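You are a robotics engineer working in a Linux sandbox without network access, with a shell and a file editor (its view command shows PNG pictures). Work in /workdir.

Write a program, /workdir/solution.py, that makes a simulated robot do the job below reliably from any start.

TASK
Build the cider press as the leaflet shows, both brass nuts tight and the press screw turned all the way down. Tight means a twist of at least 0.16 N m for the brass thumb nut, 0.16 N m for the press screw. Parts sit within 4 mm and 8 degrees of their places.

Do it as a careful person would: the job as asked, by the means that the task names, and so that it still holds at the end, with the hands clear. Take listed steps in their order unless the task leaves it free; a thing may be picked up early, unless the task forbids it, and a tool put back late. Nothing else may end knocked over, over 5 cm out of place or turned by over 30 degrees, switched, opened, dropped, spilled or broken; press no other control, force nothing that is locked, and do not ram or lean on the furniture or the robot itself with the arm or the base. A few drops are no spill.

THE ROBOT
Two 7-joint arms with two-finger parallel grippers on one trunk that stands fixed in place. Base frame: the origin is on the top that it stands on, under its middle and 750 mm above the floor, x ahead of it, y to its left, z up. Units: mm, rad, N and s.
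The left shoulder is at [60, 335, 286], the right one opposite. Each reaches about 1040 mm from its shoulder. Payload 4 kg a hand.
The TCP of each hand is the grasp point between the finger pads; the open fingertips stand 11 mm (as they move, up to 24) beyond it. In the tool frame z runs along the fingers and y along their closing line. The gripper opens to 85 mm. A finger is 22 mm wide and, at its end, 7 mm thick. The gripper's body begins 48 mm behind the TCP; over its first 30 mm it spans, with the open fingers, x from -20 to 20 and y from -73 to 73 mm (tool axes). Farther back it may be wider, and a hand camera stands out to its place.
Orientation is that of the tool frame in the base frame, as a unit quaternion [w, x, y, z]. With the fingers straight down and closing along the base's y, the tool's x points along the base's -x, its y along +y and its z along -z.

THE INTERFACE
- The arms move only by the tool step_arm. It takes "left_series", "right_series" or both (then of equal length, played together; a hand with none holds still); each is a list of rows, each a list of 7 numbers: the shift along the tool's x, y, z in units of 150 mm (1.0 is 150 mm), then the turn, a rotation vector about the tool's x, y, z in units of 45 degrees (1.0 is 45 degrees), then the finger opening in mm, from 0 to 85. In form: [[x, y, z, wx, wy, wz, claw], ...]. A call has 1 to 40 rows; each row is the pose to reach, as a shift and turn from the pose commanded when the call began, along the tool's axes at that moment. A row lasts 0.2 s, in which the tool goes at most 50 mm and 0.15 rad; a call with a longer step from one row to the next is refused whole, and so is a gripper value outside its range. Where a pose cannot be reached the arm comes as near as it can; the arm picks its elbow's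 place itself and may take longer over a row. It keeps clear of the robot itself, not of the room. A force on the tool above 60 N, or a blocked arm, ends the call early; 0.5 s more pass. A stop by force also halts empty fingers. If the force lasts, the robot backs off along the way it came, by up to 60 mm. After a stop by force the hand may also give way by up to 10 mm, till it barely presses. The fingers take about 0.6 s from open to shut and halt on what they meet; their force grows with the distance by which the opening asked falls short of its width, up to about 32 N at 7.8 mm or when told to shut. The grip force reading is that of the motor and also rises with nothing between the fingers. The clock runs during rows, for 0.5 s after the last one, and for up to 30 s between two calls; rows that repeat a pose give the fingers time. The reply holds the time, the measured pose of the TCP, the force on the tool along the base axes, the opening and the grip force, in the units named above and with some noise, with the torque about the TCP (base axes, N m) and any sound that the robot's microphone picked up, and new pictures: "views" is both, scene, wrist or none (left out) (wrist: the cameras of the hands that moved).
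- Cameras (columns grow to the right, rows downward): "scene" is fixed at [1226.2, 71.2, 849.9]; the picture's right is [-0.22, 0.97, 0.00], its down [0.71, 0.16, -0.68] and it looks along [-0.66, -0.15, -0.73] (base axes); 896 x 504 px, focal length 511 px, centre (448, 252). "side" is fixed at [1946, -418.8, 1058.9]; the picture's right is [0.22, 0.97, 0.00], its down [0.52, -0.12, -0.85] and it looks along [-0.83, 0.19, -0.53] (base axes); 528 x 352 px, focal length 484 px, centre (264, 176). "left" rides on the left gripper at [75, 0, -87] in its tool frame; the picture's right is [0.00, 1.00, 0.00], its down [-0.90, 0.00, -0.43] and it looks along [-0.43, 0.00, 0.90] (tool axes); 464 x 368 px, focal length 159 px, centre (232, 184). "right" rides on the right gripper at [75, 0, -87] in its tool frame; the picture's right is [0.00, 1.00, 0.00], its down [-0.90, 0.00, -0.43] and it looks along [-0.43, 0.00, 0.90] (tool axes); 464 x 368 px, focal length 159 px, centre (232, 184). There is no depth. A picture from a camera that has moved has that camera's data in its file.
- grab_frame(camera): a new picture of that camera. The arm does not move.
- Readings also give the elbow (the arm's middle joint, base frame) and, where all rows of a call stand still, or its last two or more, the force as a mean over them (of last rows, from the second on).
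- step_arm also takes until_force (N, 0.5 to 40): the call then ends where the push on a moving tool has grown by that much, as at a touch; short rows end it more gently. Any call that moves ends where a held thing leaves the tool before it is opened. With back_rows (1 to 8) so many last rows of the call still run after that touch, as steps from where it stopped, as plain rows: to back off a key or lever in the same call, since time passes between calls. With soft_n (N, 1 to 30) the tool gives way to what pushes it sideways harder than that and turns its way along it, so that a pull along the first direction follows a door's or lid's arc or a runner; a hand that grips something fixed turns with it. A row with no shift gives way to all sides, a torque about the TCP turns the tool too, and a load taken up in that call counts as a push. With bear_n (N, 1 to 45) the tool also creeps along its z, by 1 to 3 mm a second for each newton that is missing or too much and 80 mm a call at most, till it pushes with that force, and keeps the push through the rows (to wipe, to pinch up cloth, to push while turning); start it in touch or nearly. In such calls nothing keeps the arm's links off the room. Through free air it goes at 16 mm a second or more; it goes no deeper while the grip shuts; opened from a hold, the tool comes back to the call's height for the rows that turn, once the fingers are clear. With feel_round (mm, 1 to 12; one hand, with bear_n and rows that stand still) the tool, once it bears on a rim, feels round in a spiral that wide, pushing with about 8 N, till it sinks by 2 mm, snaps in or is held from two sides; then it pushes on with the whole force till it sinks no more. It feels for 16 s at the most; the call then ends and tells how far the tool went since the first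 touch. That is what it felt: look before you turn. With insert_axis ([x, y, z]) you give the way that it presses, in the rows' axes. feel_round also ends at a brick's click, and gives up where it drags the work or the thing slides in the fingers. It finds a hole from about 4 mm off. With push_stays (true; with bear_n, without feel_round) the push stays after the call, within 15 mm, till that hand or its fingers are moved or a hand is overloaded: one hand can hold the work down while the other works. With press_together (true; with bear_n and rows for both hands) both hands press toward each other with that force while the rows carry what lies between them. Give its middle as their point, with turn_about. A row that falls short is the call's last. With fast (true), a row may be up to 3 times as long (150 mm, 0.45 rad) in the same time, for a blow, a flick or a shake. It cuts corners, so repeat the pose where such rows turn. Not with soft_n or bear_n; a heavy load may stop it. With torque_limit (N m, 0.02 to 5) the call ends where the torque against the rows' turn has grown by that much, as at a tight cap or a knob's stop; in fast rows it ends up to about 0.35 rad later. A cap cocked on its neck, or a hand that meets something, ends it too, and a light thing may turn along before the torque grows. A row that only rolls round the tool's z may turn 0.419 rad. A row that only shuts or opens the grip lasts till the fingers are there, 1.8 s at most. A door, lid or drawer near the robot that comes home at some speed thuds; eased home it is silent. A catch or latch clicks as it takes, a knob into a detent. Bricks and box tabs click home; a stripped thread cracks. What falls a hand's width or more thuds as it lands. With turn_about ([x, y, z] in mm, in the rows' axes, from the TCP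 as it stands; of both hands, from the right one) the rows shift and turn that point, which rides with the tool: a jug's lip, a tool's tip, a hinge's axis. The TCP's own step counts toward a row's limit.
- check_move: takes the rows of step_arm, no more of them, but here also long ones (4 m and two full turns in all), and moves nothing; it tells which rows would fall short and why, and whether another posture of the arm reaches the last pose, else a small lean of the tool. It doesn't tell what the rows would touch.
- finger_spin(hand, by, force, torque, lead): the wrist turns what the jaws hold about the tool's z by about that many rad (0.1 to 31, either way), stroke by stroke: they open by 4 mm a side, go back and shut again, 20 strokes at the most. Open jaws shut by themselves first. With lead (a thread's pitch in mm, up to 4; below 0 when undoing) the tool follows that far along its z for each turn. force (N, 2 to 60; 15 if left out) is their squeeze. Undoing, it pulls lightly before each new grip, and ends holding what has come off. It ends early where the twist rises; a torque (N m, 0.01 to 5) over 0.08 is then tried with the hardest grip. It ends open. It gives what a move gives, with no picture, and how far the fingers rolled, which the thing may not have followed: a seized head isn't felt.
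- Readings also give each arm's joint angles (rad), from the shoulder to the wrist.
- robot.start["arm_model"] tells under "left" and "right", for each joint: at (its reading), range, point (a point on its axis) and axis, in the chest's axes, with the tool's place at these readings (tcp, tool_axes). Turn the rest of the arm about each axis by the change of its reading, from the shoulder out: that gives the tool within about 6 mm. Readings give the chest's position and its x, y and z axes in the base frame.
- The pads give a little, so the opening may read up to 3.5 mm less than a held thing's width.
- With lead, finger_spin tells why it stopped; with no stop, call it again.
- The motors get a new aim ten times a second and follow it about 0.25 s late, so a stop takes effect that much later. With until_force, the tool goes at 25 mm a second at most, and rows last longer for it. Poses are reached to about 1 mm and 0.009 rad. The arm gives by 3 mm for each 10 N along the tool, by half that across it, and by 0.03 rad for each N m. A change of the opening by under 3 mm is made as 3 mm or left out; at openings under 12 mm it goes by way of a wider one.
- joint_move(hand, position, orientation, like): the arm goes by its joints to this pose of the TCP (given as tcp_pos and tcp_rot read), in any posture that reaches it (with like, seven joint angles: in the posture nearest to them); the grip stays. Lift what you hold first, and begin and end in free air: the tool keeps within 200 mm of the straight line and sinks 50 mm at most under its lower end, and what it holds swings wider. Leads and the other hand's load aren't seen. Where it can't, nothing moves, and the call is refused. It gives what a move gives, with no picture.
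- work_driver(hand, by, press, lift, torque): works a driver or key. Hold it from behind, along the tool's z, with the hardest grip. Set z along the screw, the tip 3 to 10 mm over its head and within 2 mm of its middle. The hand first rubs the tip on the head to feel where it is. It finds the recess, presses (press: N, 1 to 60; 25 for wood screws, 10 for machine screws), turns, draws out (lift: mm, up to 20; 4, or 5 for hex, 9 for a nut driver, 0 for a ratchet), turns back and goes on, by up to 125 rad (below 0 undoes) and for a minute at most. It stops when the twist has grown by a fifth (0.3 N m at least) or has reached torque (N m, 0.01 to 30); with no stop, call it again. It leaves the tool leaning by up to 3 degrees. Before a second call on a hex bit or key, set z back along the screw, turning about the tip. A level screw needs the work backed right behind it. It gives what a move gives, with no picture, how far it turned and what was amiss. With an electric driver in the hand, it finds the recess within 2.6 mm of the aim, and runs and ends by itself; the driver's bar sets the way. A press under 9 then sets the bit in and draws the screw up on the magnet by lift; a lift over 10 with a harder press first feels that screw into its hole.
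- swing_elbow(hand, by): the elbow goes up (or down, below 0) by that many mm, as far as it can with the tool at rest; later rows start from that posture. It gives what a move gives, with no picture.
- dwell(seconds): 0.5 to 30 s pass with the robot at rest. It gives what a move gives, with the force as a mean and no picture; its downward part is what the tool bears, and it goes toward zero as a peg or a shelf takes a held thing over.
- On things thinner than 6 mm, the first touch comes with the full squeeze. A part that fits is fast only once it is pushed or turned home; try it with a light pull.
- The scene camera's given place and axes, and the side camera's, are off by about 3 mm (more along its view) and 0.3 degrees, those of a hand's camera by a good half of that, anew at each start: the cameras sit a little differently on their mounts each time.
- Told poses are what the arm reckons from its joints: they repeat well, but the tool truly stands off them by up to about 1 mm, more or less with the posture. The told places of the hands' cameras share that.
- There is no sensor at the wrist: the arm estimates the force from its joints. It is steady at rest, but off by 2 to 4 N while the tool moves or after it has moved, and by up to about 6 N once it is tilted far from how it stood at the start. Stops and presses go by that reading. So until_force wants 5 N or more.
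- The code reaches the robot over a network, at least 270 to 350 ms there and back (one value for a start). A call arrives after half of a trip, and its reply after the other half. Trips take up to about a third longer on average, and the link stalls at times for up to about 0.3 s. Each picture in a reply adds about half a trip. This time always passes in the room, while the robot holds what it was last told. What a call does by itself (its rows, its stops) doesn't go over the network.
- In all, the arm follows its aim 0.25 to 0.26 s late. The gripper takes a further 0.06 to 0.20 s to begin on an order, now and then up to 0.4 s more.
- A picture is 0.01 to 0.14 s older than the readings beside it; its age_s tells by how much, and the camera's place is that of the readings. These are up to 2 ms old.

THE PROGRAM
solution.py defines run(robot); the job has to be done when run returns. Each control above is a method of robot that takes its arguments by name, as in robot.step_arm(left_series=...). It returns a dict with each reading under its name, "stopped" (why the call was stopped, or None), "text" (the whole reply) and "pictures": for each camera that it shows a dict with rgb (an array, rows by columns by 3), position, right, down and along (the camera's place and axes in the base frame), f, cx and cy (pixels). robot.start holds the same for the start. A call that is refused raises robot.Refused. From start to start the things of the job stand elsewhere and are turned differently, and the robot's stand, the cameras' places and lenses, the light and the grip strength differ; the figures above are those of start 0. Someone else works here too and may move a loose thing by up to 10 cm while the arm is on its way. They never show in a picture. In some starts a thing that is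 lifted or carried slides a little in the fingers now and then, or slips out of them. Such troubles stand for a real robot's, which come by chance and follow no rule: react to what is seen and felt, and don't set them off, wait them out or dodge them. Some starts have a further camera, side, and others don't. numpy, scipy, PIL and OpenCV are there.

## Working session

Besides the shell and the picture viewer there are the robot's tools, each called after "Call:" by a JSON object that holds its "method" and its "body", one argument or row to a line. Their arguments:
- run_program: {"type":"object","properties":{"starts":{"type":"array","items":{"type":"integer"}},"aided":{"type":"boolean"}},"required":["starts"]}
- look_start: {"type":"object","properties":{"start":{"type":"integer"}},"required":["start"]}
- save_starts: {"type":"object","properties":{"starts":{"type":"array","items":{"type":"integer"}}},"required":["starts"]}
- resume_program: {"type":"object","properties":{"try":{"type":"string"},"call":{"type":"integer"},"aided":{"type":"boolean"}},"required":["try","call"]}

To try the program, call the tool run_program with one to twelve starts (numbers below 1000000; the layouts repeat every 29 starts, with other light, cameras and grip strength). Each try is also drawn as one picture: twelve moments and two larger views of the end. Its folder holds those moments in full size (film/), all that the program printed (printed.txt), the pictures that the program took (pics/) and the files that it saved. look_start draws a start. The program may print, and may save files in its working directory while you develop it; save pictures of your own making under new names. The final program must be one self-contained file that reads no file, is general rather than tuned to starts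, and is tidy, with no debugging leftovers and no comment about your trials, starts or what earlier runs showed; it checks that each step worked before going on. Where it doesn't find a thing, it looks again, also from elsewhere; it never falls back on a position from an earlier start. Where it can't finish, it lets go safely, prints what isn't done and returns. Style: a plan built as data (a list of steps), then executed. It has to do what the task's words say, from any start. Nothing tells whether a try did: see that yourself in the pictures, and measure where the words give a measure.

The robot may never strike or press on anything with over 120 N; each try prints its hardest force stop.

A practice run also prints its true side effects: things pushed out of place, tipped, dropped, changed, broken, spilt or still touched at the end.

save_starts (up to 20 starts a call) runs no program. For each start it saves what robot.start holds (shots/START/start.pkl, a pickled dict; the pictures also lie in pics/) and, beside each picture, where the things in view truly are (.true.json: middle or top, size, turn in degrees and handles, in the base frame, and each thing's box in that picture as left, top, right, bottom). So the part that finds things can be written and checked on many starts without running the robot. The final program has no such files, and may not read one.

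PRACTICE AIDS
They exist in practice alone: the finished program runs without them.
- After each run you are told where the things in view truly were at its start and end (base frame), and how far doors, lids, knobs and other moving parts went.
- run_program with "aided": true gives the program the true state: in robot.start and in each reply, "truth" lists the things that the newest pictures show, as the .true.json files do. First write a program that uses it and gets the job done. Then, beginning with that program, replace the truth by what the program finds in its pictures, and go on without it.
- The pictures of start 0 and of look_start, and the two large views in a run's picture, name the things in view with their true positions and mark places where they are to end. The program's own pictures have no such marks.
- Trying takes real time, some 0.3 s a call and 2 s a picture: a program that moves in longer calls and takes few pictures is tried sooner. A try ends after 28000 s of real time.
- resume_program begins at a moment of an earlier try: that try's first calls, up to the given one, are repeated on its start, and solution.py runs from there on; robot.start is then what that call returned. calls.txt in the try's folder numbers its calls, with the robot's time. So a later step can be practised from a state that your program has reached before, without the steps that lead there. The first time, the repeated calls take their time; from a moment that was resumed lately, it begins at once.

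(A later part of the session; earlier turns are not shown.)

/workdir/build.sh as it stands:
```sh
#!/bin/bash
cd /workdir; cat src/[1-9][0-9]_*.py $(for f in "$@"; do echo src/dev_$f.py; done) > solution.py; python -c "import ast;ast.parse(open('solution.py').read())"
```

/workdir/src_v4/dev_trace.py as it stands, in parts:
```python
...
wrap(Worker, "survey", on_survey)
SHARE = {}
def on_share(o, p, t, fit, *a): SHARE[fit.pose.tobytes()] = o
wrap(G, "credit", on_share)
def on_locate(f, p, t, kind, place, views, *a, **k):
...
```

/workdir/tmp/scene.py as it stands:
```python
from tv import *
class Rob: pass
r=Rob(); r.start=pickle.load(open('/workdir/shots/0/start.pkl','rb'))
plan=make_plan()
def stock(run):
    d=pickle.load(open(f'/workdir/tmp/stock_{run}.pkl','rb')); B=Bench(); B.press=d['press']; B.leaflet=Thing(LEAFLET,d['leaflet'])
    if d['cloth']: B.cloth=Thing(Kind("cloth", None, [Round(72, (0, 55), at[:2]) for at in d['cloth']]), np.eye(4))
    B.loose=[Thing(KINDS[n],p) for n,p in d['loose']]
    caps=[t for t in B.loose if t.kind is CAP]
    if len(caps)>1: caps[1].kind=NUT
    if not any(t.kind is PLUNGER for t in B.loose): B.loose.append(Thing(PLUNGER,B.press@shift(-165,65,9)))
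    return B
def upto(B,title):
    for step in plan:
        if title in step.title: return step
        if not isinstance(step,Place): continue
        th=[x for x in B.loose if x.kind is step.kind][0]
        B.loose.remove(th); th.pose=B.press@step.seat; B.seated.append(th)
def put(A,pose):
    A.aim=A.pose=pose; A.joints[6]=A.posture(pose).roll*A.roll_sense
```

```bash
cd /workdir/tmp && awk 'length>120{print FILENAME": "FNR}' ../src/[1-9]*.py; (OMP_NUM_THREADS=1 timeout 540 python -u dry.py drop stave 0 20 > o1.txt 2>&1 & (OMP_NUM_THREADS=1 timeout 270 python -u dry.py screw 4 30 > o2.txt 2>&1;  OMP_NUM_THREADS=1 timeout 270 python -u dry.py drop nut 0 24 > s2.txt 2>&1); wait); tail -22 o1.txt | cut -c1-150; echo; tail -28 o2.txt | cut -c1-150; echo; tail -25 s2.txt | cut -c1-150
```

```text
1   stave(1,-147,20 t90 a162) l w10 z75.5 30/60 e1.00/1.00 > stave(-110,-130,53 t0 a0) l w10 z66.0 0/0 e0.84/1.00 8s
2   stave(-253,-121,20 t90 a-5) l w10 z74.9 36/54 e0.81/0.98 > stave(-110,-130,53 t0 a0) l w10 z66.0 0/0 e0.83/1.00 8s
3   stave(-206,176,11 t90 a-117) l w10 z55.5 30/60 e1.00/0.98 > stave(70,-130,53 t0 a0) l w10 z60.7 10/10 e0.90/1.00 11s
4   stave(209,-183,11 t90 a7) r w10 z12.5 30/60 e0.91/1.00 > stave(-90,-130,53 t180 a60) r w10 z27.3 10/10 e1.00/1.00 8s
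5   stave(-316,75,20 t90 a0) DRAG35 > stave(-291,100,20 t90 a0) l w10 z39.5 30/60 e0.35/1.00 > stave(150,110,53 t0 a0) l w10 z60.7 10/10 e1.00/0.93 81
6   stave(290,-196,11 t90 a-28) l w10 z24.5 60/30 e0.46/1.00 3s
7   stave(117,-182,5 t90 a14) r w22 z13.0 43/47 e0.77/1.00 > stave(170,10,53 t180 a30) l w10 z22.0 0/0 e1.00/1.00 8s
8   stave(-58,-89,20 t90 a7) DRAG35 > stave(-93,-93,20 t90 a7) l w10 z20.5 30/60 e0.70/0.86 > stave(330,50,53 t180 a30) l w10 z27.3 10/10 e1.00/1.00 1
9   stave(192,157,11 t90 a8) l w10 z75.5 30/60 e1.00/1.00 > stave(90,-130,53 t0 a0) r w10 z66.0 0/0 e0.78/1.00 7s
10   stave(44,-147,14 t90 a-22) r w22 z7.0 0/0 e1.00/0.96 > stave(-130,-70,14 t90 a90) r w22 z13.9 50/40 e1.00/1.00 > stave(190,-90,53 t180 a120) r w1
11   stave(101,-108,20 t90 a-12) l w10 z33.1 36/54 e1.00/1.00 > stave(130,110,53 t180 a0) l w10 z27.3 10/10 e1.00/1.00 14s
12   stave(-141,-126,20 t90 a20) r w10 z12.5 30/60 e0.62/0.82 > stave(110,-130,53 t180 a60) r w10 z22.0 0/0 e0.49/1.00 10s
13   stave(-273,169,11 t90 a1) l w10 z11.0 0/0 e0.45/1.00 > stave(170,-30,20 t90 a-150) l w10 z12.5 30/60 e1.00/1.00 > stave(-110,-130,53 t180 a-30) l
14   stave(138,13,14 t90 a-73) l w22 z81.0 0/0 e1.00/1.00 > stave(170,90,14 t90 a30) l w22 z74.1 50/40 e1.00/1.00 > stave(290,50,53 t0 a0) l w10 z60.7
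15   stave(265,-65,20 t90 a18) l w10 z12.5 30/60 e1.00/0.68 > stave(190,-90,53 t180 a-0) l w10 z22.0 0/0 e1.00/1.00 8s
16   stave(123,-191,5 t90 a-17) l w22 z33.1 36/54 e1.00/1.00 > stave(130,-130,53 t180 a90) l w10 z22.0 0/0 e0.84/1.00 8s
17   TROUBLE set stave 9 there is no way to take the stave stave(-324.9,-130.2,14.0 t90 a-175 y-174.7)
    27s
18   stave(377,19,20 t90 a-129) l w10 z12.5 30/60 e0.82/1.00 > stave(170,10,53 t180 a-150) l w10 z22.0 0/0 e1.00/1.00 8s
19   stave(345,-93,14 t90 a24) r w22 z13.9 50/40 e0.57/1.00 > stave(130,-130,53 t180 a120) l w10 z27.3 10/10 e1.00/1.00 9s
ok 0.95 bad 0.0 moves 2.1
travel cpu 103.72724986076355

4   screw(-172,-98,33 t89 a83) r w54 z50.1 29/60 e1.00/1.00 5s
5   screw(-154,-32,32 t91 a15) l w18 z55.0 21/20 e1.00/0.87 > screw(210,-90,33 t90 a180) l w54 z48.6 43/47 e1.00/1.00 75s
6   screw(42,124,34 t89 a-7) l w49 z48.6 50/47 e1.00/1.00 3s
7   screw(-200,-98,33 t89 a142) l w18 z55.0 1/0 e1.00/1.00 > screw(270,70,33 t90 a180) l w54 z48.6 43/47 e1.00/1.00 34s
8   screw(-99,-141,33 t92 a75) l w54 z51.2 17/15 e0.99/1.00 > screw(250,50,33 t90 a30) l w54 z48.6 43/47 e1.00/1.00 28s
9   screw(-164,-70,62 t0 a-37) l w49 z46.0 0/0 e1.00/1.00 4s
10   screw(-183,-41,34 t90 a-75) r w54 z50.1 30/60 e1.00/0.89 5s
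11   screw(-248,-140,34 t90 a12) l w54 z46.1 60/30 e0.84/1.00 3s
12   screw(-157,178,25 t90 a76) l w18 z55.0 0/0 e0.63/1.00 > screw(250,50,33 t90 a30) l w54 z48.6 43/47 e1.00/1.00 31s
13   screw(-8,-198,25 t90 a5) r w18 z55.0 0/60 e1.00/1.00 > screw(230,-50,33 t90 a-150) r w54 z47.7 50/40 e1.00/1.00 39s
14

0   nut(-133,-184,14 t90 a7) r w28 z10.6 15/15 e1.00/0.61 > nut(210,30,23 t90 a60) l w28 z13.0 30/60 e1.00/0.78 > nut(270,-10,19 t0 a0) l w28 z3.5 0/0
1   nut(71,-189,5 t180 a-148) l w28 z5.1 54/36 e1.00/1.00 > nut(210,-50,23 t90 a-150) r w28 z13.0 30/60 e1.00/1.00 > nut(210,-50,19 t0 a0) l w28 z3.5 
2   nut(-112,117,19 t0 a0) l w28 z3.5 0/0 e0.73/1.00 4s
3   nut(-157,112,19 t0 a0) l w28 z3.5 0/0 e0.82/1.00 4s
4   nut(306,12,14 t180 a-88) l w28 z4.5 60/30 e0.71/1.00 > nut(210,-10,23 t90 a30) l w28 z13.0 30/60 e1.00/0.86 > nut(210,-90,19 t0 a0) l w28 z3.5 0/0
5   nut(259,1,14 t180 a25) l w28 z4.5 60/30 e0.75/1.00 > nut(210,-10,23 t90 a30) l w28 z13.0 30/60 e1.00/0.87 > nut(210,-90,19 t0 a0) l w28 z3.5 0/0 e
6   nut(390,46,23 t90 a132) l w28 z10.2 15/15 e1.00/1.00 > nut(210,-50,23 t90 a30) l w28 z13.0 30/60 e1.00/0.77 > nut(270,-10,19 t0 a0) l w28 z3.5 0/0
7   nut(325,102,23 t90 a90) l w28 z12.4 36/54 e0.81/0.86 > nut(270,-10,19 t0 a0) l w28 z3.5 0/0 e1.00/1.00 4s
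8   nut(390,-75,19 t0 a0) l w28 z7.3 20/20 e1.00/1.00 > nut(210,-50,19 t0 a0) l w28 z3.5 0/0 e1.00/1.00 3s
9   TROUBLE put nut 1 on there is no way to take the nut nut(158.1,152.0,5.5 t180 a-82 y8.3)
   nut(192,157,5 t180 a-82) DRAG35 16s
10   nut(-178,123,14 t180 a-30) DRAG35 > nut(-148,105,14 t180 a-30) l w28 z5.1 54/36 e0.01/1.00 > nut(250,90,23 t90 a-0) l w28 z13.0 30/60 e1.00/0.77 
11
```

```bash
cd /workdir && sed -i 's/^def on_share(o, p, t, fit, \*a).*$//; s/^wrap(G, "credit", on_share)$//; s/^SHARE = {}$//' src/dev_trace.py && ./build.sh common trace && rm -rf src_v4 && cp -r src src_v4 && rm -f runs/026_start1/views.pkl
```

```text
(no output)
```

Call:
{"method": "run_program", "body": {
  "starts": [11,12,13,75,19,23]
}}

```text
start 11: the program ran to its end; ended at 1621 s after 453 calls; force stops 0; side effects: none; picture: runs/027_start11/film.png
truly, at the start (base frame, mm): oak stave middle [283.0, -233.0, 53.0], turned 45.0 degrees; oak stave middle [313.0, -204.0, 53.0], turned 45.0 degrees; oak stave middle [342.0, -174.0, 53.0], turned 45.0 degrees; oak stave middle [372.0, -144.0, 53.0], turned 45.0 degrees; oak stave middle [240.0, -191.0, 53.0], turned 45.0 degrees; oak stave middle [270.0, -161.0, 53.0], turned 45.0 degrees; oak stave middle [300.0, -132.0, 53.0], turned 45.0 degrees; oak stave middle [330.0, -102.0, 53.0], turned 45.0 degrees; oak stave middle [198.0, -148.0, 53.0], turned 45.0 degrees; oak stave middle [228.0, -119.0, 53.0], turned 45.0 degrees; oak stave middle [257.0, -89.0, 53.0], turned 45.0 degrees; oak stave middle [287.0, -59.0, 53.0], turned 45.0 degrees; iron hoop middle [635.0, 305.0, 17.0], turned 45.0 degrees; oak plunger middle [322.0, 11.0, 53.0], turned 45.0 degrees; thrust cap middle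 [723.0, 150.0, 17.0], turned 126.0 degrees; press beam middle [716.0, 225.0, 18.0], turned 45.0 degrees
truly, at the end (base frame, mm): oak stave middle [457.0, 35.0, 71.0], turned 60.0 degrees; oak stave middle [438.0, 108.0, 71.0], turned -30.0 degrees; oak stave middle [537.0, 81.0, 71.0], turned -180.0 degrees; oak stave middle [511.0, 127.0, 71.0], turned 60.0 degrees; oak stave middle [432.0, 82.0, 71.0], turned 0.0 degrees; oak stave middle [511.0, 36.0, 71.0], turned 120.0 degrees; oak stave middle [458.0, 127.0, 71.0], turned -60.0 degrees; oak stave middle [530.0, 108.0, 71.0], turned 30.0 degrees; oak stave middle [485.0, 29.0, 71.0], turned 90.0 degrees; oak stave middle [439.0, 55.0, 71.0], turned 30.0 degrees; oak stave middle [530.0, 54.0, 71.0], turned 150.0 degrees; oak stave middle [485.0, 135.0, 71.0], turned 90.0 degrees; iron hoop middle [484.0, 82.0, 100.0], turned 45.0 degrees; oak plunger middle [485.0, 81.0, 86.0], turned 67.0 degrees; thrust cap middle [485.0, 81.0, 128.0], turned -133.0 degrees; press beam middle [484.0, 81.0, 159.0], turned -135.0 degrees
The press is built.

start 12: the program ran to its end; ended at 2232 s after 670 calls; force stops 0; side effects: none; picture: runs/027_start12/film.png
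truly, at the start (base frame, mm): oak stave middle [283.0, -233.0, 53.0], turned 45.0 degrees; oak stave middle [313.0, -204.0, 53.0], turned 45.0 degrees; oak stave middle [342.0, -174.0, 53.0], turned 45.0 degrees; oak stave middle [372.0, -144.0, 53.0], turned 45.0 degrees; oak stave middle [240.0, -191.0, 53.0], turned 45.0 degrees; oak stave middle [270.0, -161.0, 53.0], turned 45.0 degrees; oak stave middle [300.0, -132.0, 53.0], turned 45.0 degrees; oak stave middle [330.0, -102.0, 53.0], turned 45.0 degrees; oak stave middle [198.0, -148.0, 53.0], turned 45.0 degrees; oak stave middle [228.0, -119.0, 53.0], turned 45.0 degrees; oak stave middle [257.0, -89.0, 53.0], turned 45.0 degrees; oak stave middle [287.0, -59.0, 53.0], turned 45.0 degrees; iron hoop middle [643.0, 330.0, 17.0], turned 46.0 degrees; oak plunger middle [322.0, 11.0, 53.0], turned 45.0 degrees; thrust cap middle [619.0, 11.0, 17.0], turned 90.0 degrees; press beam middle [716.0, 225.0, 18.0], turned 45.0 degrees
truly, at the end (base frame, mm): oak stave middle [458.0, 36.0, 71.0], turned 60.0 degrees; oak stave middle [439.0, 108.0, 71.0], turned -30.0 degrees; oak stave middle [537.0, 82.0, 71.0], turned -180.0 degrees; oak stave middle [511.0, 127.0, 71.0], turned 60.0 degrees; oak stave middle [431.0, 82.0, 71.0], turned 0.0 degrees; oak stave middle [511.0, 36.0, 71.0], turned 120.0 degrees; oak stave middle [458.0, 128.0, 71.0], turned -60.0 degrees; oak stave middle [530.0, 108.0, 71.0], turned 30.0 degrees; oak stave middle [484.0, 29.0, 71.0], turned 90.0 degrees; oak stave middle [438.0, 55.0, 71.0], turned 30.0 degrees; oak stave middle [530.0, 55.0, 71.0], turned 150.0 degrees; iron hoop middle [484.0, 82.0, 100.0], turned 45.0 degrees; oak plunger middle [484.0, 81.0, 86.0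], turned -145.0 degrees; thrust cap middle [484.0, 82.0, 128.0], turned 26.0 degrees; press beam middle [484.0, 82.0, 160.0], turned -135.0 degrees; brass thumb nut middle [424.0, 20.0, 173.0], turned 7.0 degrees
put the cap on the plunger: no cap was found
put the beam on the posts: the beam slipped out of the fingers
put the beam on the posts: the beam slipped out of the fingers
The press is built.

start 13: the program ran to its end; ended at 1731 s after 478 calls; force stops 0; side effects: none; picture: runs/027_start13/film.png
truly, at the start (base frame, mm): oak stave middle [283.0, -304.0, 53.0], turned 45.0 degrees; oak stave middle [313.0, -274.0, 53.0], turned 45.0 degrees; oak stave middle [342.0, -245.0, 53.0], turned 45.0 degrees; oak stave middle [372.0, -215.0, 53.0], turned 45.0 degrees; oak stave middle [241.0, -262.0, 53.0], turned 45.0 degrees; oak stave middle [270.0, -232.0, 53.0], turned 45.0 degrees; oak stave middle [300.0, -202.0, 53.0], turned 45.0 degrees; oak stave middle [330.0, -172.0, 53.0], turned 45.0 degrees; oak stave middle [198.0, -219.0, 53.0], turned 45.0 degrees; oak stave middle [228.0, -189.0, 53.0], turned 45.0 degrees; oak stave middle [257.0, -160.0, 53.0], turned 45.0 degrees; oak stave middle [287.0, -130.0, 53.0], turned 45.0 degrees; iron hoop middle [635.0, 235.0, 17.0], turned 45.0 degrees; oak plunger middle [322.0, -60.0, 53.0], turned 45.0 degrees; thrust cap middle [713.0, 79.0, 17.0], turned -119.0 degrees; press beam middle [716.0, 154.0, 18.0], turned 45.0 degrees
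truly, at the end (base frame, mm): oak stave middle [457.0, -35.0, 71.0], turned 60.0 degrees; oak stave middle [439.0, 37.0, 71.0], turned -30.0 degrees; oak stave middle [537.0, 11.0, 71.0], turned 180.0 degrees; oak stave middle [510.0, 57.0, 71.0], turned 60.0 degrees; oak stave middle [431.0, 11.0, 71.0], turned 0.0 degrees; oak stave middle [511.0, -35.0, 71.0], turned 120.0 degrees; oak stave middle [458.0, 57.0, 71.0], turned -60.0 degrees; oak stave middle [531.0, 37.0, 71.0], turned 30.0 degrees; oak stave middle [484.0, -42.0, 71.0], turned 90.0 degrees; oak stave middle [439.0, -16.0, 71.0], turned 30.0 degrees; oak stave middle [531.0, -16.0, 71.0], turned 150.0 degrees; iron hoop middle [484.0, 11.0, 100.0], turned 45.0 degrees; oak plunger middle [484.0, 10.0, 86.0], turned -176.0 degrees; thrust cap middle [484.0, 10.0, 128.0], turned -78.0 degrees; press beam middle [484.0, 11.0, 159.0], turned 45.0 degrees; brass thumb nut middle [423.0, -50.0, 173.0], turned -121.0 degrees
put the plunger in: the plunger is not on its seat
put nut 2 on: the nut is no longer where it was
The press is built.

start 75: the program ran to its end; ended at 2119 s after 625 calls; force stops 0; side effects: none; picture: runs/027_start75/film.png
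truly, at the start (base frame, mm): oak stave middle [283.0, -304.0, 53.0], turned 45.0 degrees; oak stave middle [313.0, -274.0, 53.0], turned 45.0 degrees; oak stave middle [342.0, -245.0, 53.0], turned 45.0 degrees; oak stave middle [372.0, -215.0, 53.0], turned 45.0 degrees; oak stave middle [241.0, -262.0, 53.0], turned 45.0 degrees; oak stave middle [270.0, -232.0, 53.0], turned 45.0 degrees; oak stave middle [300.0, -202.0, 53.0], turned 45.0 degrees; oak stave middle [330.0, -172.0, 53.0], turned 45.0 degrees; oak stave middle [198.0, -219.0, 53.0], turned 45.0 degrees; oak stave middle [228.0, -189.0, 53.0], turned 45.0 degrees; oak stave middle [257.0, -160.0, 53.0], turned 45.0 degrees; oak stave middle [287.0, -130.0, 53.0], turned 45.0 degrees; iron hoop middle [623.0, 271.0, 17.0], turned -138.0 degrees; oak plunger middle [322.0, -60.0, 53.0], turned 45.0 degrees; thrust cap middle [736.0, 36.0, 15.0], turned 177.0 degrees; press beam middle [716.0, 154.0, 18.0], turned 45.0 degrees
truly, at the end (base frame, mm): oak stave middle [432.0, 11.0, 71.0], turned 0.0 degrees; oak stave middle [439.0, 38.0, 71.0], turned -30.0 degrees; oak stave middle [538.0, 11.0, 71.0], turned -180.0 degrees; oak stave middle [511.0, 56.0, 71.0], turned 60.0 degrees; oak stave middle [457.0, -35.0, 71.0], turned 60.0 degrees; oak stave middle [511.0, -34.0, 71.0], turned 120.0 degrees; oak stave middle [459.0, 57.0, 71.0], turned -60.0 degrees; oak stave middle [531.0, 37.0, 71.0], turned 30.0 degrees; oak stave middle [485.0, -42.0, 71.0], turned 90.0 degrees; oak stave middle [438.0, -15.0, 71.0], turned 30.0 degrees; oak stave middle [531.0, -15.0, 71.0], turned 150.0 degrees; iron hoop middle [484.0, 11.0, 100.0], turned -135.0 degrees; oak plunger middle [483.0, 10.0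, 86.0], turned -101.0 degrees; thrust cap middle [483.0, 9.0, 128.0], turned 92.0 degrees; press beam middle [484.0, 10.0, 160.0], turned 45.0 degrees; brass thumb nut middle [423.0, -50.0, 173.0], turned 69.0 degrees
set stave 9: the stave slipped out of the fingers
put the screw into the beam: the screw slipped out of the fingers
put the screw into the beam: the left arm was stopped: stopped in row 5 (left hand): the held thing left the tool; the commanded pose is now the measured one
The press is built.

start 19: the program ran to its end; ended at 1688 s after 452 calls; force stops 0; side effects: none; picture: runs/027_start19/film.png
truly, at the start (base frame, mm): oak stave middle [283.0, -304.0, 53.0], turned 45.0 degrees; oak stave middle [313.0, -274.0, 53.0], turned 45.0 degrees; oak stave middle [342.0, -245.0, 53.0], turned 45.0 degrees; oak stave middle [372.0, -215.0, 53.0], turned 45.0 degrees; oak stave middle [241.0, -262.0, 53.0], turned 45.0 degrees; oak stave middle [270.0, -232.0, 53.0], turned 45.0 degrees; oak stave middle [300.0, -202.0, 53.0], turned 45.0 degrees; oak stave middle [330.0, -172.0, 53.0], turned 45.0 degrees; oak stave middle [198.0, -219.0, 53.0], turned 45.0 degrees; oak stave middle [228.0, -189.0, 53.0], turned 45.0 degrees; oak stave middle [257.0, -160.0, 53.0], turned 45.0 degrees; oak stave middle [287.0, -130.0, 53.0], turned 45.0 degrees; iron hoop middle [670.0, 277.0, 17.0], turned -148.0 degrees; oak plunger middle [322.0, -60.0, 53.0], turned 45.0 degrees; thrust cap middle [644.0, -60.0, 14.0], turned -70.0 degrees; press beam middle [716.0, 154.0, 18.0], turned 45.0 degrees
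truly, at the end (base frame, mm): oak stave middle [458.0, -35.0, 71.0], turned 60.0 degrees; oak stave middle [438.0, 37.0, 71.0], turned -30.0 degrees; oak stave middle [538.0, 11.0, 71.0], turned 180.0 degrees; oak stave middle [512.0, 57.0, 71.0], turned 60.0 degrees; oak stave middle [432.0, 10.0, 71.0], turned 0.0 degrees; oak stave middle [511.0, -35.0, 71.0], turned 120.0 degrees; oak stave middle [458.0, 57.0, 71.0], turned -61.0 degrees; oak stave middle [530.0, 37.0, 71.0], turned 30.0 degrees; oak stave middle [484.0, -42.0, 71.0], turned 90.0 degrees; oak stave middle [439.0, -16.0, 71.0], turned 30.0 degrees; oak stave middle [530.0, -15.0, 71.0], turned 150.0 degrees; oak stave middle [484.0, 64.0, 71.0], turned 90.0 degrees; iron hoop middle [484.0, 11.0, 100.0], turned -135.0 degrees; oak plunger middle [483.0, 10.0, 86.0], turned 125.0 degrees; thrust cap middle [483.0, 10.0, 128.0], turned 7.0 degrees; press beam middle [484.0, 11.0, 159.0], turned 45.0 degrees
The press is built.

start 23: the program ran to its end; ended at 1719 s after 478 calls; force stops 0; side effects: none; picture: runs/027_start23/film.png
truly, at the start (base frame, mm): oak stave middle [283.0, -304.0, 53.0], turned 45.0 degrees; oak stave middle [313.0, -274.0, 53.0], turned 45.0 degrees; oak stave middle [342.0, -245.0, 53.0], turned 45.0 degrees; oak stave middle [372.0, -215.0, 53.0], turned 45.0 degrees; oak stave middle [241.0, -262.0, 53.0], turned 45.0 degrees; oak stave middle [270.0, -232.0, 53.0], turned 45.0 degrees; oak stave middle [300.0, -202.0, 53.0], turned 45.0 degrees; oak stave middle [330.0, -172.0, 53.0], turned 45.0 degrees; oak stave middle [198.0, -219.0, 53.0], turned 45.0 degrees; oak stave middle [228.0, -189.0, 53.0], turned 45.0 degrees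; oak stave middle [257.0, -160.0, 53.0], turned 45.0 degrees; oak stave middle [287.0, -130.0, 53.0], turned 45.0 degrees; iron hoop middle [635.0, 235.0, 17.0], turned 45.0 degrees; oak plunger middle [322.0, -60.0, 53.0], turned 45.0 degrees; thrust cap middle [693.0, 50.0, 17.0], turned 45.0 degrees; press beam middle [774.0, 195.0, 18.0], turned -136.0 degrees
truly, at the end (base frame, mm): oak stave middle [457.0, -35.0, 71.0], turned 59.0 degrees; oak stave middle [439.0, 38.0, 71.0], turned -30.0 degrees; oak stave middle [538.0, 10.0, 71.0], turned 180.0 degrees; oak stave middle [511.0, 57.0, 71.0], turned 60.0 degrees; oak stave middle [431.0, 12.0, 71.0], turned 0.0 degrees; oak stave middle [511.0, -35.0, 71.0], turned 120.0 degrees; oak stave middle [530.0, 37.0, 71.0], turned 30.0 degrees; oak stave middle [484.0, -42.0, 71.0], turned 90.0 degrees; oak stave middle [438.0, -15.0, 71.0], turned 29.0 degrees; oak stave middle [530.0, -16.0, 71.0], turned 150.0 degrees; iron hoop middle [484.0, 11.0, 100.0], turned 45.0 degrees; oak plunger middle [485.0, 10.0, 86.0], turned -94.0 degrees; thrust cap middle [485.0, 10.0, 128.0], turned 14.0 degrees; press beam middle [484.0, 10.0, 160.0], turned -135.0 degrees; brass thumb nut middle [423.0, -49.0, 173.0], turned -116.0 degrees; brass thumb nut middle [546.0, 71.0, 173.0], turned -76.0 degrees
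put nut 1 on: the nut slipped out of the fingers
The press is built.
```

```bash
cd /workdir; for s in 11 12 13 75 19 23; do echo "--- $s"; grep -E "leant|END|cpu|route|sag|finger_spin" runs/027_start$s/log.txt | cut -c1-260 | grep -v "finger_spin.*rolled" | tail -12; done; echo; grep -h finger_spin runs/027_start11/log.txt | cut -c1-330
```

```text
--- 11
END #453 3275s legs 185 lifts 5 max [ 30.36 999.     0.8    1.74   2.07] min [-4.73 80.07  0.    0.43  0.  ]
cpu 156s mem 336 MB
--- 12
END #670 4139s legs 306 lifts 14 max [ 38.98 999.     1.07   1.74   2.12] min [-13.46  75.58   0.     0.57   0.01]
cpu 344s mem 527 MB
--- 13
END #478 3488s legs 207 lifts 7 max [ 24.35 999.     1.07   1.77   2.01] min [-3.69 97.51  0.    0.37  0.01]
cpu 164s mem 409 MB
--- 75
    route h140 ease 0.80 room -2.3
END #625 3809s legs 271 lifts 17 max [ 41.75 999.     0.92   1.77   2.31] min [-5.99 68.91  0.    0.55  0.01]
cpu 263s mem 501 MB
--- 19
    route h140 ease 0.79 room -2.6
END #452 3427s legs 186 lifts 6 max [ 33.14 999.     0.87   1.77   2.03] min [-5.25 82.37  0.    0.61  0.  ]
cpu 161s mem 333 MB
--- 23
END #478 3300s legs 199 lifts 3 max [ 32.31 999.     0.57   1.76   2.  ] min [-5.12 77.29  0.    0.61  0.  ]
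cpu 166s mem 402 MB

   #359 finger_spin t=964.0 fingers rolled: 17.628 | strokes: 6
   #360 finger_spin t=1036.1 fingers rolled: 15.708 | strokes: 6
   #361 finger_spin t=1075.4 fingers rolled: 4.503 | strokes: 4 | stopped: the twist at the wrist rose to the torque asked for
   #417 finger_spin t=1263.3 fingers rolled: 16.581 | strokes: 6
   #418 finger_spin t=1335.2 fingers rolled: 15.708 | strokes: 6
   #419 finger_spin t=1374.6 fingers rolled: 5.411 | strokes: 4 | stopped: the twist at the wrist rose to the torque asked for
   #447 finger_spin t=1499.8 fingers rolled: 17.453 | strokes: 6
   #448 finger_spin t=1559.8 fingers rolled: 12.566 | strokes: 5
   #449 finger_spin t=1612.0 fingers rolled: 7.4 | strokes: 5 | stopped: the twist at the wrist rose to the torque asked for
```

View /workdir/runs/027_start75/film.png

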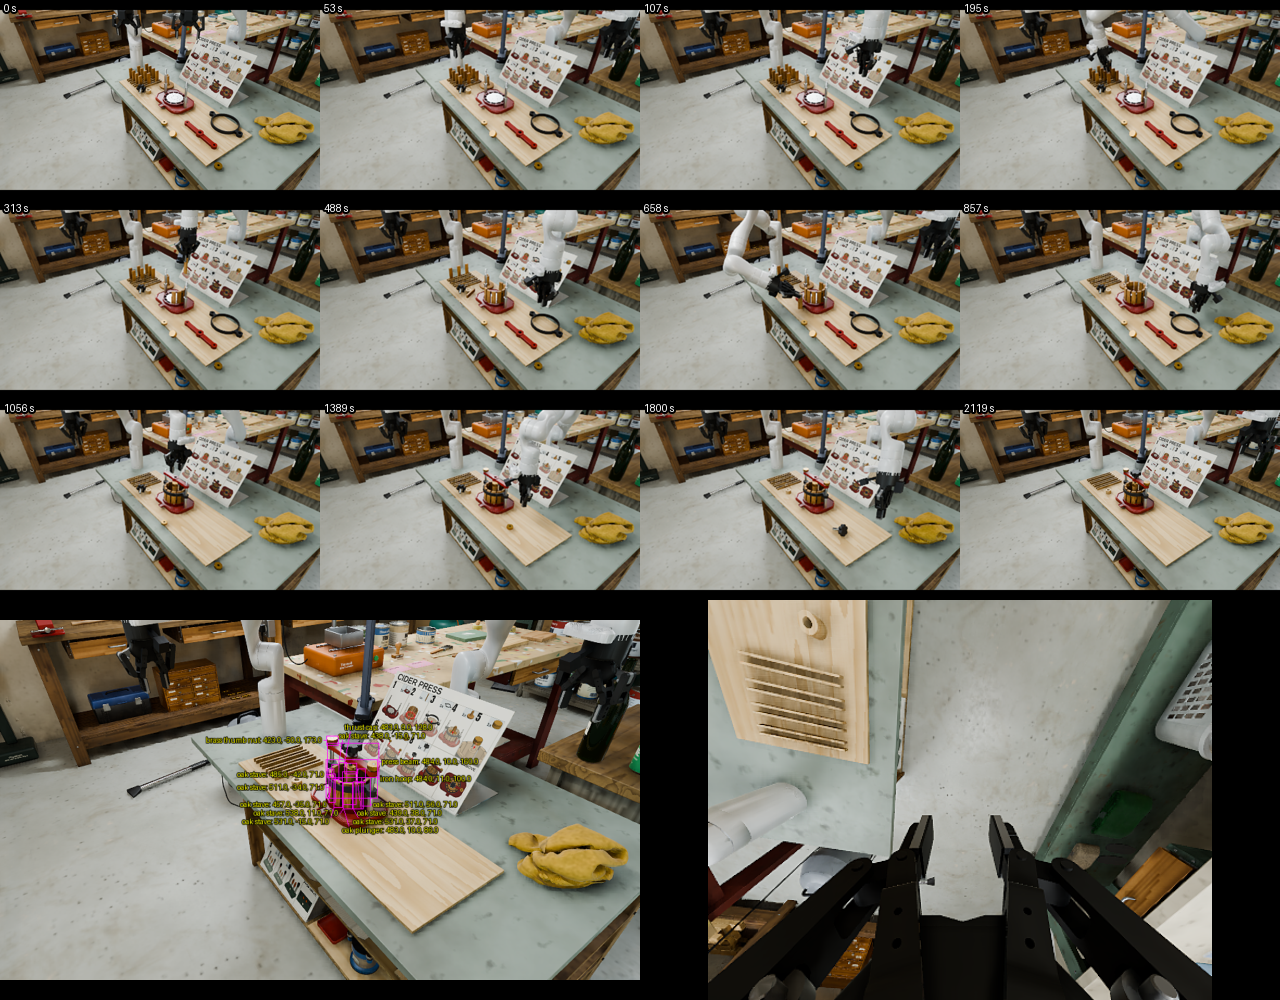

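```bash
cd /workdir && f(){ grep -v "^    off" runs/027_start$1/log.txt | cut -c1-${3:-175} | sed -n "$2"; }; echo 13; f 13 '/== put the plunger/,/== put the beam/p'; f 13 '/== put nut 2/,/== tighten nut 2/p'; echo 75; f 75 '/== put the screw/,$p' 220
```

```text
13
== put the plunger in  #245 1030s
  locate examine 2 plunger(-164.5,64.6,21.0 t0 a78 y-139.6) 0.38 3.4s
  plan left w30 tip [ 0. -0. 57.] lean 0/0 ease 1.00/1.00 -> plunger(0.0,0.0,54.0 t0 a0 y-0.0) 0.2s
  take_hold plunger sup 0.42 d [ 0.1  -0.02  0.  ] [0. 0. 0.] 1
  width 29.6
  see_load plunger sup 0.35 d [ 0.97 -0.08  0.  ] [ 0.   -0.28 -0.  ] 1
  see_load plunger sup 0.36 d [ 0.98 -0.09  0.  ] [ 0.   -0.31 -0.  ] 1
  sieve None
  feel touch [ 0.42 -0.21 42.1 ] left 6.1 F [-0.1, 1.2, -2.1]
  see_seated plunger sup 0.28 d [-0.49 -0.17  0.  ] [ 0.07 -0.03 -0.  ] 1
  see_seated plunger sup 0.29 d [-0.37 -0.54  0.59] [ 0.01 -0.17  0.  ] 3
  see_seated plunger sup 0.29 d [-0.39 -0.5  -2.88] [ 0.   -0.17  0.  ] 3
  see_seated plunger sup 0.27 d [-0.4  -0.45 -6.33] [ 0.02 -0.17  0.  ] 3
  see_seated plunger sup 0.17 d [-1.  -1.3 -5.1] [ 0.07 -0.09  0.01] 3
  see_seated plunger sup 0.13 d [-0.53 -0.67  0.2 ] [-0.07  0.03 -0.  ] 3
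  see_seated plunger sup 0.13 d [-0.63 -0.6   0.22] [ 0.03 -0.01  0.  ] 3
  see_seated plunger sup 0.13 d [-0.41 -0.63  0.68] [0.1  0.03 0.  ] 3
!! put the plunger in: the plunger is not on its seat
  see_seated plunger sup 0.30 d [-0.17 -0.72  0.  ] [ 0.08 -0.11  0.  ] 1
  see_seated plunger sup 0.37 d [-0.59 -0.46  0.23] [ 0.1  -0.07  0.  ] 3
  see_seated plunger sup 0.35 d [-0.55 -0.46 -3.32] [ 0.13 -0.09 -0.  ] 3
  see_seated plunger sup 0.33 d [-0.53 -0.52 -6.66] [ 0.15 -0.09  0.01] 3
  see_seated plunger sup 0.31 d [-0.65 -0.65 -9.59] [ 0.2  -0.27  0.  ] 3
  see_seated plunger sup 0.18 d [-0.78 -0.77  0.3 ] [ 0.06 -0.11  0.  ] 3
  see_seated plunger sup 0.17 d [-0.74 -0.74  0.09] [ 0.01 -0.13  0.  ] 3
  see_seated plunger sup 0.18 d [-0.72 -0.67  1.19] [-0.1  -0.09  0.01] 3
== put the cap on the plunger  #278 1144s
  locate examine 2 nut(210.3,-113.6,19.0 t0 a-168 y30.5) 0.35 1.1s
  locate examine 2 cap(210.3,-113.0,17.0 t0 a138 y34.1) 0.54 1.1s
  plan left w32 tip [ 0.3  -1.13  4.41] lean 10/10 ease 1.00/1.00 -> cap(0.0,0.0,128.0 t0 a0 y75.0) 1.4s
  take_hold cap sup 0.58 d [ 0.84 -0.52  0.14] [ 0. -0. -0.] 1
  width 31.3
  see_load cap sup 0.42 d [-0.4  -0.05 -0.  ] [ 0.   -0.04  0.  ] 1
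  see_load cap sup 0.41 d [-0.41 -0.05 -0.  ] [ 0.   -0.03  0.  ] 1
  see_guide plunger sup 0.28 d [ 0.15 -0.43  0.  ] [-0.  0. -0.] 1
  feel touch [ -0.09  -0.62 119.83] left 5.8 F [0.7, -1.8, -1.9]
  see_seated cap sup 0.57 d [-0.3  -0.48  0.  ] [ 0.01  0.02 -0.  ] 1
== put the beam on the posts  #302 1225s
== put nut 2 on  #356 2005s
  locate examine 2 nut(398.3,-49.4,23.6 t103 a0 y-137.8) 0.19 1.4s
!! put nut 2 on: the nut is no longer where it was
  locate leads 4 nut(348.6,1.2,19.0 t0 a50 y153.6) 0.63 27.9s
STOCK 131s 0 nut(348.6,1.2,19.0 t0 a50 y153.6) screw(42.7,123.6,34.6 t89 a-7 y80.8) leaflet True cloth True
== put nut 2 on  #410 2169s
  locate examine 2 nut(348.6,1.2,19.0 t0 a-10 y55.9) 0.61 1.4s
  plan left w28 tip [ 0.  -0.   3.5] lean 0/0 ease 0.78/1.00 -> nut(86.0,0.0,182.5 t0 a0 y-0.0) 0.1s
  take_hold nut sup 0.53 d [-0.07 -0.34 -0.  ] [ 0. -0.  0.] 1
  width 28.1
  see_load nut sup 0.35 d [-0.52 -0.04  0.  ] [-0.   -0.15 -0.  ] 1
  see_load nut sup 0.35 d [-0.53 -0.04  0.  ] [-0.   -0.16 -0.  ] 1
  see_guide beam sup 0.41 d [ 1.17  0.33 -0.  ] [ 0.   -0.   -0.84] 1
  feel touch [ 86.02  -0.27 173.  ] left 6.5 F [0.3, 0.4, 2.8]
  see_seated nut sup 0.47 d [0.06 0.31 0.  ] [-0.01  0.01  0.  ] 1
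== tighten nut 2  #430 2265s
75
== put the screw into the beam  #506 2894s
  locate examine 2 screw(-198.8,-99.5,33.7 t91 a143 y-125.3) 0.41 2.9s
  plan none 0.5s 24
  plan none 0.4s 24
  plan left w18 tip [-11.95   8.82  55.  ] lean 19/40 ease 0.85/0.50 -> screw(250.0,-50.0,33.4 t90 a-0 y-90.0) 0.5s
  plan left w18 tip [-12.12   7.    55.  ] lean 1/0 ease 1.00/0.26 -> screw(250.0,30.0,33.4 t90 a-0 y90.0) 0.3s
  plan left w18 tip [-12.12   7.    55.  ] lean 1/0 ease 1.00/0.35 -> screw(310.0,-10.0,33.4 t90 a-0 y90.0) 0.2s
  plan left w18 tip [-12.12   7.    55.  ] lean 1/0 ease 1.00/0.51 -> screw(310.0,70.0,33.4 t90 a-0 y90.0) 0.2s
  plan right w18 tip [-12.12   7.    55.  ] lean 1/60 ease 0.69/1.00 -> screw(250.0,-50.0,33.4 t90 a30 y-60.0) 0.5s
  plan right w18 tip [-4.33 12.91 55.  ] lean 51/50 ease 1.00/0.60 -> screw(250.0,30.0,33.4 t90 a30 y120.0) 1.4s
  plan left w18 tip [-10.6    7.47  55.  ] lean 9/10 ease 0.15/0.03 -> screw(310.0,-10.0,33.4 t90 a30 y120.0) 0.7s
  plan left w18 tip [-13.2    8.97  55.  ] lean 9/10 ease 0.15/1.00 -> screw(310.0,70.0,33.4 t90 a30 y120.0) 0.9s
  plan left w18 tip [-12.12   7.    55.  ] lean 1/0 ease 1.00/0.25 -> screw(230.0,-50.0,33.4 t90 a60 y150.0) 0.9s
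  plan right w49 tip [ 1.8  -3.12 57.  ] lean 31/30 ease 1.00/1.00 -> screw(230.0,30.0,33.4 t90 a60 y150.0) 0.6s
  plan right w18 tip [ 1.17 12.91 55.  ] lean 51/50 ease 1.00/0.58 -> screw(290.0,-10.0,33.4 t90 a60 y150.0) 1.1s
  plan right w18 tip [-12.12   7.    55.  ] lean 1/60 ease 0.69/0.35 -> screw(290.0,70.0,33.4 t90 a60 y-30.0) 1.4s
  plan left w18 tip [-12.12   7.    55.  ] lean 1/0 ease 1.00/1.00 -> screw(210.0,90.0,33.4 t90 a90 y180.0) 0.1s
  plan left w18 tip [-12.12   7.    55.  ] lean 1/0 ease 1.00/1.00 -> screw(230.0,-50.0,33.4 t90 a90 y180.0) 0.1s
  plan left w18 tip [-12.12   7.    55.  ] lean 1/0 ease 1.00/1.00 -> screw(250.0,30.0,33.4 t90 a90 y180.0) 0.1s
  plan left w18 tip [-12.12   7.    55.  ] lean 1/0 ease 1.00/0.88 -> screw(290.0,90.0,33.4 t90 a90 y180.0) 0.1s
  plan left w18 tip [-12.12   7.    55.  ] lean 1/0 ease 1.00/1.00 -> screw(230.0,-50.0,33.4 t90 a120 y-150.0) 0.1s
  plan left w18 tip [-12.12   7.    55.  ] lean 1/0 ease 1.00/1.00 -> screw(230.0,30.0,33.4 t90 a120 y-150.0) 0.1s
  plan left w18 tip [-12.12   7.    55.  ] lean 1/0 ease 1.00/1.00 -> screw(290.0,-10.0,33.4 t90 a120 y-150.0) 0.1s
  plan left w18 tip [-12.12   7.    55.  ] lean 1/0 ease 1.00/1.00 -> screw(290.0,70.0,33.4 t90 a120 y-150.0) 0.1s
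  plan left w18 tip [-12.12   7.    55.  ] lean 1/0 ease 1.00/0.95 -> screw(210.0,-70.0,33.4 t90 a150 y-120.0) 0.1s
  plan left w18 tip [-12.12   7.    55.  ] lean 1/0 ease 1.00/1.00 -> screw(230.0,10.0,33.4 t90 a150 y-120.0) 0.1s
  plan left w18 tip [-12.12   7.    55.  ] lean 1/0 ease 1.00/1.00 -> screw(270.0,70.0,33.4 t90 a150 y-120.0) 0.1s
  plan left w18 tip [-12.12   7.    55.  ] lean 1/0 ease 1.00/0.98 -> screw(310.0,-10.0,33.4 t90 a150 y-120.0) 0.1s
  plan left w18 tip [-12.12   7.    55.  ] lean 1/0 ease 1.00/0.94 -> screw(210.0,-70.0,33.4 t90 a180 y-90.0) 0.2s
  plan left w18 tip [-12.12   7.    55.  ] lean 1/0 ease 1.00/1.00 -> screw(210.0,10.0,33.4 t90 a180 y-90.0) 0.2s
  plan left w18 tip [-12.12   7.    55.  ] lean 1/0 ease 1.00/1.00 -> screw(250.0,70.0,33.4 t90 a180 y-90.0) 0.2s
  plan left w18 tip [-12.12   7.    55.  ] lean 1/0 ease 1.00/1.00 -> screw(270.0,-30.0,33.4 t90 a180 y-90.0) 0.2s
  plan left w18 tip [-12.12   7.    55.  ] lean 1/0 ease 1.00/1.00 -> screw(210.0,50.0,33.4 t90 a-150 y-60.0) 0.2s
  plan left w18 tip [-12.12   7.    55.  ] lean 1/0 ease 1.00/1.00 -> screw(230.0,-50.0,33.4 t90 a-150 y-60.0) 0.1s
  plan left w18 tip [-12.12   7.    55.  ] lean 1/0 ease 1.00/1.00 -> screw(270.0,10.0,33.4 t90 a-150 y-60.0) 0.2s
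  plan left w18 tip [-12.12   7.    55.  ] lean 1/0 ease 1.00/1.00 -> screw(310.0,70.0,33.4 t90 a-150 y-60.0) 0.2s
  plan left w18 tip [-12.12   7.    55.  ] lean 1/0 ease 1.00/1.00 -> screw(230.0,-50.0,33.4 t90 a-120 y-30.0) 0.1s
  plan left w18 tip [-12.12   7.    55.  ] lean 1/0 ease 1.00/1.00 -> screw(230.0,30.0,33.4 t90 a-120 y-30.0) 0.1s
  plan left w18 tip [-12.12   7.    55.  ] lean 1/0 ease 1.00/1.00 -> screw(290.0,-10.0,33.4 t90 a-120 y-30.0) 0.1s
  plan left w18 tip [-12.12   7.    55.  ] lean 1/0 ease 1.00/1.00 -> screw(330.0,50.0,33.4 t90 a-120 y-30.0) 0.1s
  plan left w18 tip [-12.12   7.    55.  ] lean 1/0 ease 1.00/1.00 -> screw(230.0,-50.0,33.4 t90 a-90 y-0.0) 0.1s
  plan left w18 tip [-12.12   7.    55.  ] lean 1/0 ease 1.00/1.00 -> screw(230.0,30.0,33.4 t90 a-90 y-0.0) 0.1s
  plan left w18 tip [-12.12   7.    55.  ] lean 1/0 ease 1.00/1.00 -> screw(290.0,-10.0,33.4 t90 a-90 y-0.0) 0.1s
  plan left w18 tip [-12.12   7.    55.  ] lean 1/0 ease 1.00/1.00 -> screw(330.0,50.0,33.4 t90 a-90 y-0.0) 0.1s
  plan left w18 tip [-12.12   7.    55.  ] lean 1/0 ease 1.00/1.00 -> screw(230.0,-50.0,33.4 t90 a-60 y30.0) 0.1s
  plan left w18 tip [-12.12   7.    55.  ] lean 1/0 ease 1.00/1.00 -> screw(230.0,30.0,33.4 t90 a-60 y30.0) 0.1s
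  plan left w18 tip [-12.12   7.    55.  ] lean 1/0 ease 1.00/1.00 -> screw(290.0,-10.0,33.4 t90 a-60 y30.0) 0.1s
  plan left w18 tip [-12.12   7.    55.  ] lean 1/0 ease 1.00/1.00 -> screw(330.0,50.0,33.4 t90 a-60 y30.0) 0.1s
  plan left w18 tip [-12.12   7.    55.  ] lean 1/0 ease 1.00/1.00 -> screw(230.0,70.0,33.4 t90 a-30 y60.0) 0.1s
  plan left w18 tip [-12.12   7.    55.  ] lean 1/0 ease 1.00/0.89 -> screw(250.0,-50.0,33.4 t90 a-30 y60.0) 0.1s
  plan left w18 tip [-12.12   7.    55.  ] lean 1/0 ease 1.00/1.00 -> screw(290.0,10.0,33.4 t90 a-30 y60.0) 0.1s
  plan left w18 tip [-12.12   7.    55.  ] lean 1/0 ease 1.00/1.00 -> screw(330.0,70.0,33.4 t90 a-30 y60.0) 0.1s
  take_hold screw sup 0.51 d [-0.31  0.4  -0.  ] [0.01 0.01 0.68] 1
  width 18.1
  see_load screw sup 0.45 d [ 0.29 -0.09  0.  ] [ 0.    0.05 -0.  ] 1
  see_load screw sup 0.45 d [ 0.29 -0.09  0.  ] [ 0.    0.05 -0.  ] 1
  feel touch [315.81  36.27  33.46] left 6.4 F [-0.4, -0.8, 0.2]
  locate examine 2 screw(269.4,9.0,34.1 t89 a-150 y-61.5) 0.49 2.2s
  plan left w54 tip [ 6.49 -3.75 48.64] lean 42/47 ease 1.00/1.00 -> screw(0.0,0.0,198.0 t0 a0 y-135.0) 0.2s
  take_hold screw sup 0.36 d [-0.56  1.04  0.4 ] [2.28 0.25 2.56] 1
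  width 55.6
!! put the screw into the beam: the screw slipped out of the fingers
   #553 step_arm t=1760.8 heard: thud | stopped in row 5 (left hand): the held thing left the tool; the commanded pose is now the measured one
!! put the screw into the beam: the left arm was stopped: stopped in row 5 (left hand): the held thing left the tool; the commanded pose is now the measured one
  locate leads 4 screw(268.2,-49.5,34.2 t67 a16 y72.2) 0.44 40.8s
STOCK 118s 0 screw(268.2,-49.5,34.2 t67 a16 y72.2) leaflet True cloth True
== put the screw into the beam  #590 3235s
  locate examine 2 screw(268.6,-49.6,34.3 t69 a15 y73.1) 0.43 2.4s
  plan left w54 tip [ 8.23 -4.75 50.13] lean 9/60 ease 0.56/0.80 -> screw(0.0,0.0,198.0 t0 a0 y45.0) 0.3s
  take_hold screw sup 0.55 d [ 0.08 -0.73 -0.01] [-0.09 -0.   -0.58] 1
  width 54.8
  see_load screw sup 0.36 d [-1.07 -0.19 -0.01] [-0.   -0.26 -0.  ] 1
  see_load screw sup 0.36 d [-1.05 -0.2  -0.01] [-0.   -0.27 -0.  ] 1
  see_guide beam sup 0.26 d [0.69 0.69 0.  ] [ 0.    0.   -0.05] 1
  feel touch [  0.37  -0.14 146.79] left 7.8 F [0.1, -0.1, 0.6]
  see_seated screw sup 0.47 d [ 0.76 -0.27  0.  ] [0.05 0.01 0.58] 1
  see_seated screw sup 0.45 d [ 0.76 -0.27  0.  ] [  0.09   0.01 -18.46] 1
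  see_seated screw sup 0.41 d [ 0.66 -0.13  0.  ] [-0.07  0.   19.03] 1
== turn the screw down  #609 3323s
  plan left w49 tip [ 0.  0. 46.] lean 0/0 ease 1.00/1.00 -> screw(0.0,0.0,198.0 t0 a0 y45.0) 0.1s
  take_hold screw sup 0.42 d [-0.34 -0.63 -0.  ] [ 0.   -0.    0.42] 1
  width 49.1
  feel touch [  0.28  -0.39 212.4 ] left 4.3 F [0.2, -0.8, 0.6]
   #619 finger_spin t=1983.1 fingers rolled: 13.963 | strokes: 5
   #620 finger_spin t=2044.0 fingers rolled: 12.566 | strokes: 5
   #621 finger_spin t=2110.2 fingers rolled: 10.996 | strokes: 6 | stopped: the twist at the wrist rose to the torque asked for
  see_seated screw sup 0.49 d [-0.58 -1.5  -0.  ] [-0.02 -0.02 -0.47] 1
  see_seated screw sup 0.24 d [-0.7   0.09 -0.  ] [  0.04   0.01 -13.72] 1
  see_seated screw sup 0.51 d [-0.55 -1.5  -0.  ] [-0.05 -0.06 19.03] 1
!! The press is built.
END #625 3809s legs 271 lifts 17 max [ 41.75 999.     0.92   1.77   2.31] min [-5.99 68.91  0.    0.55  0.01]
cpu 263s mem 501 MB
```

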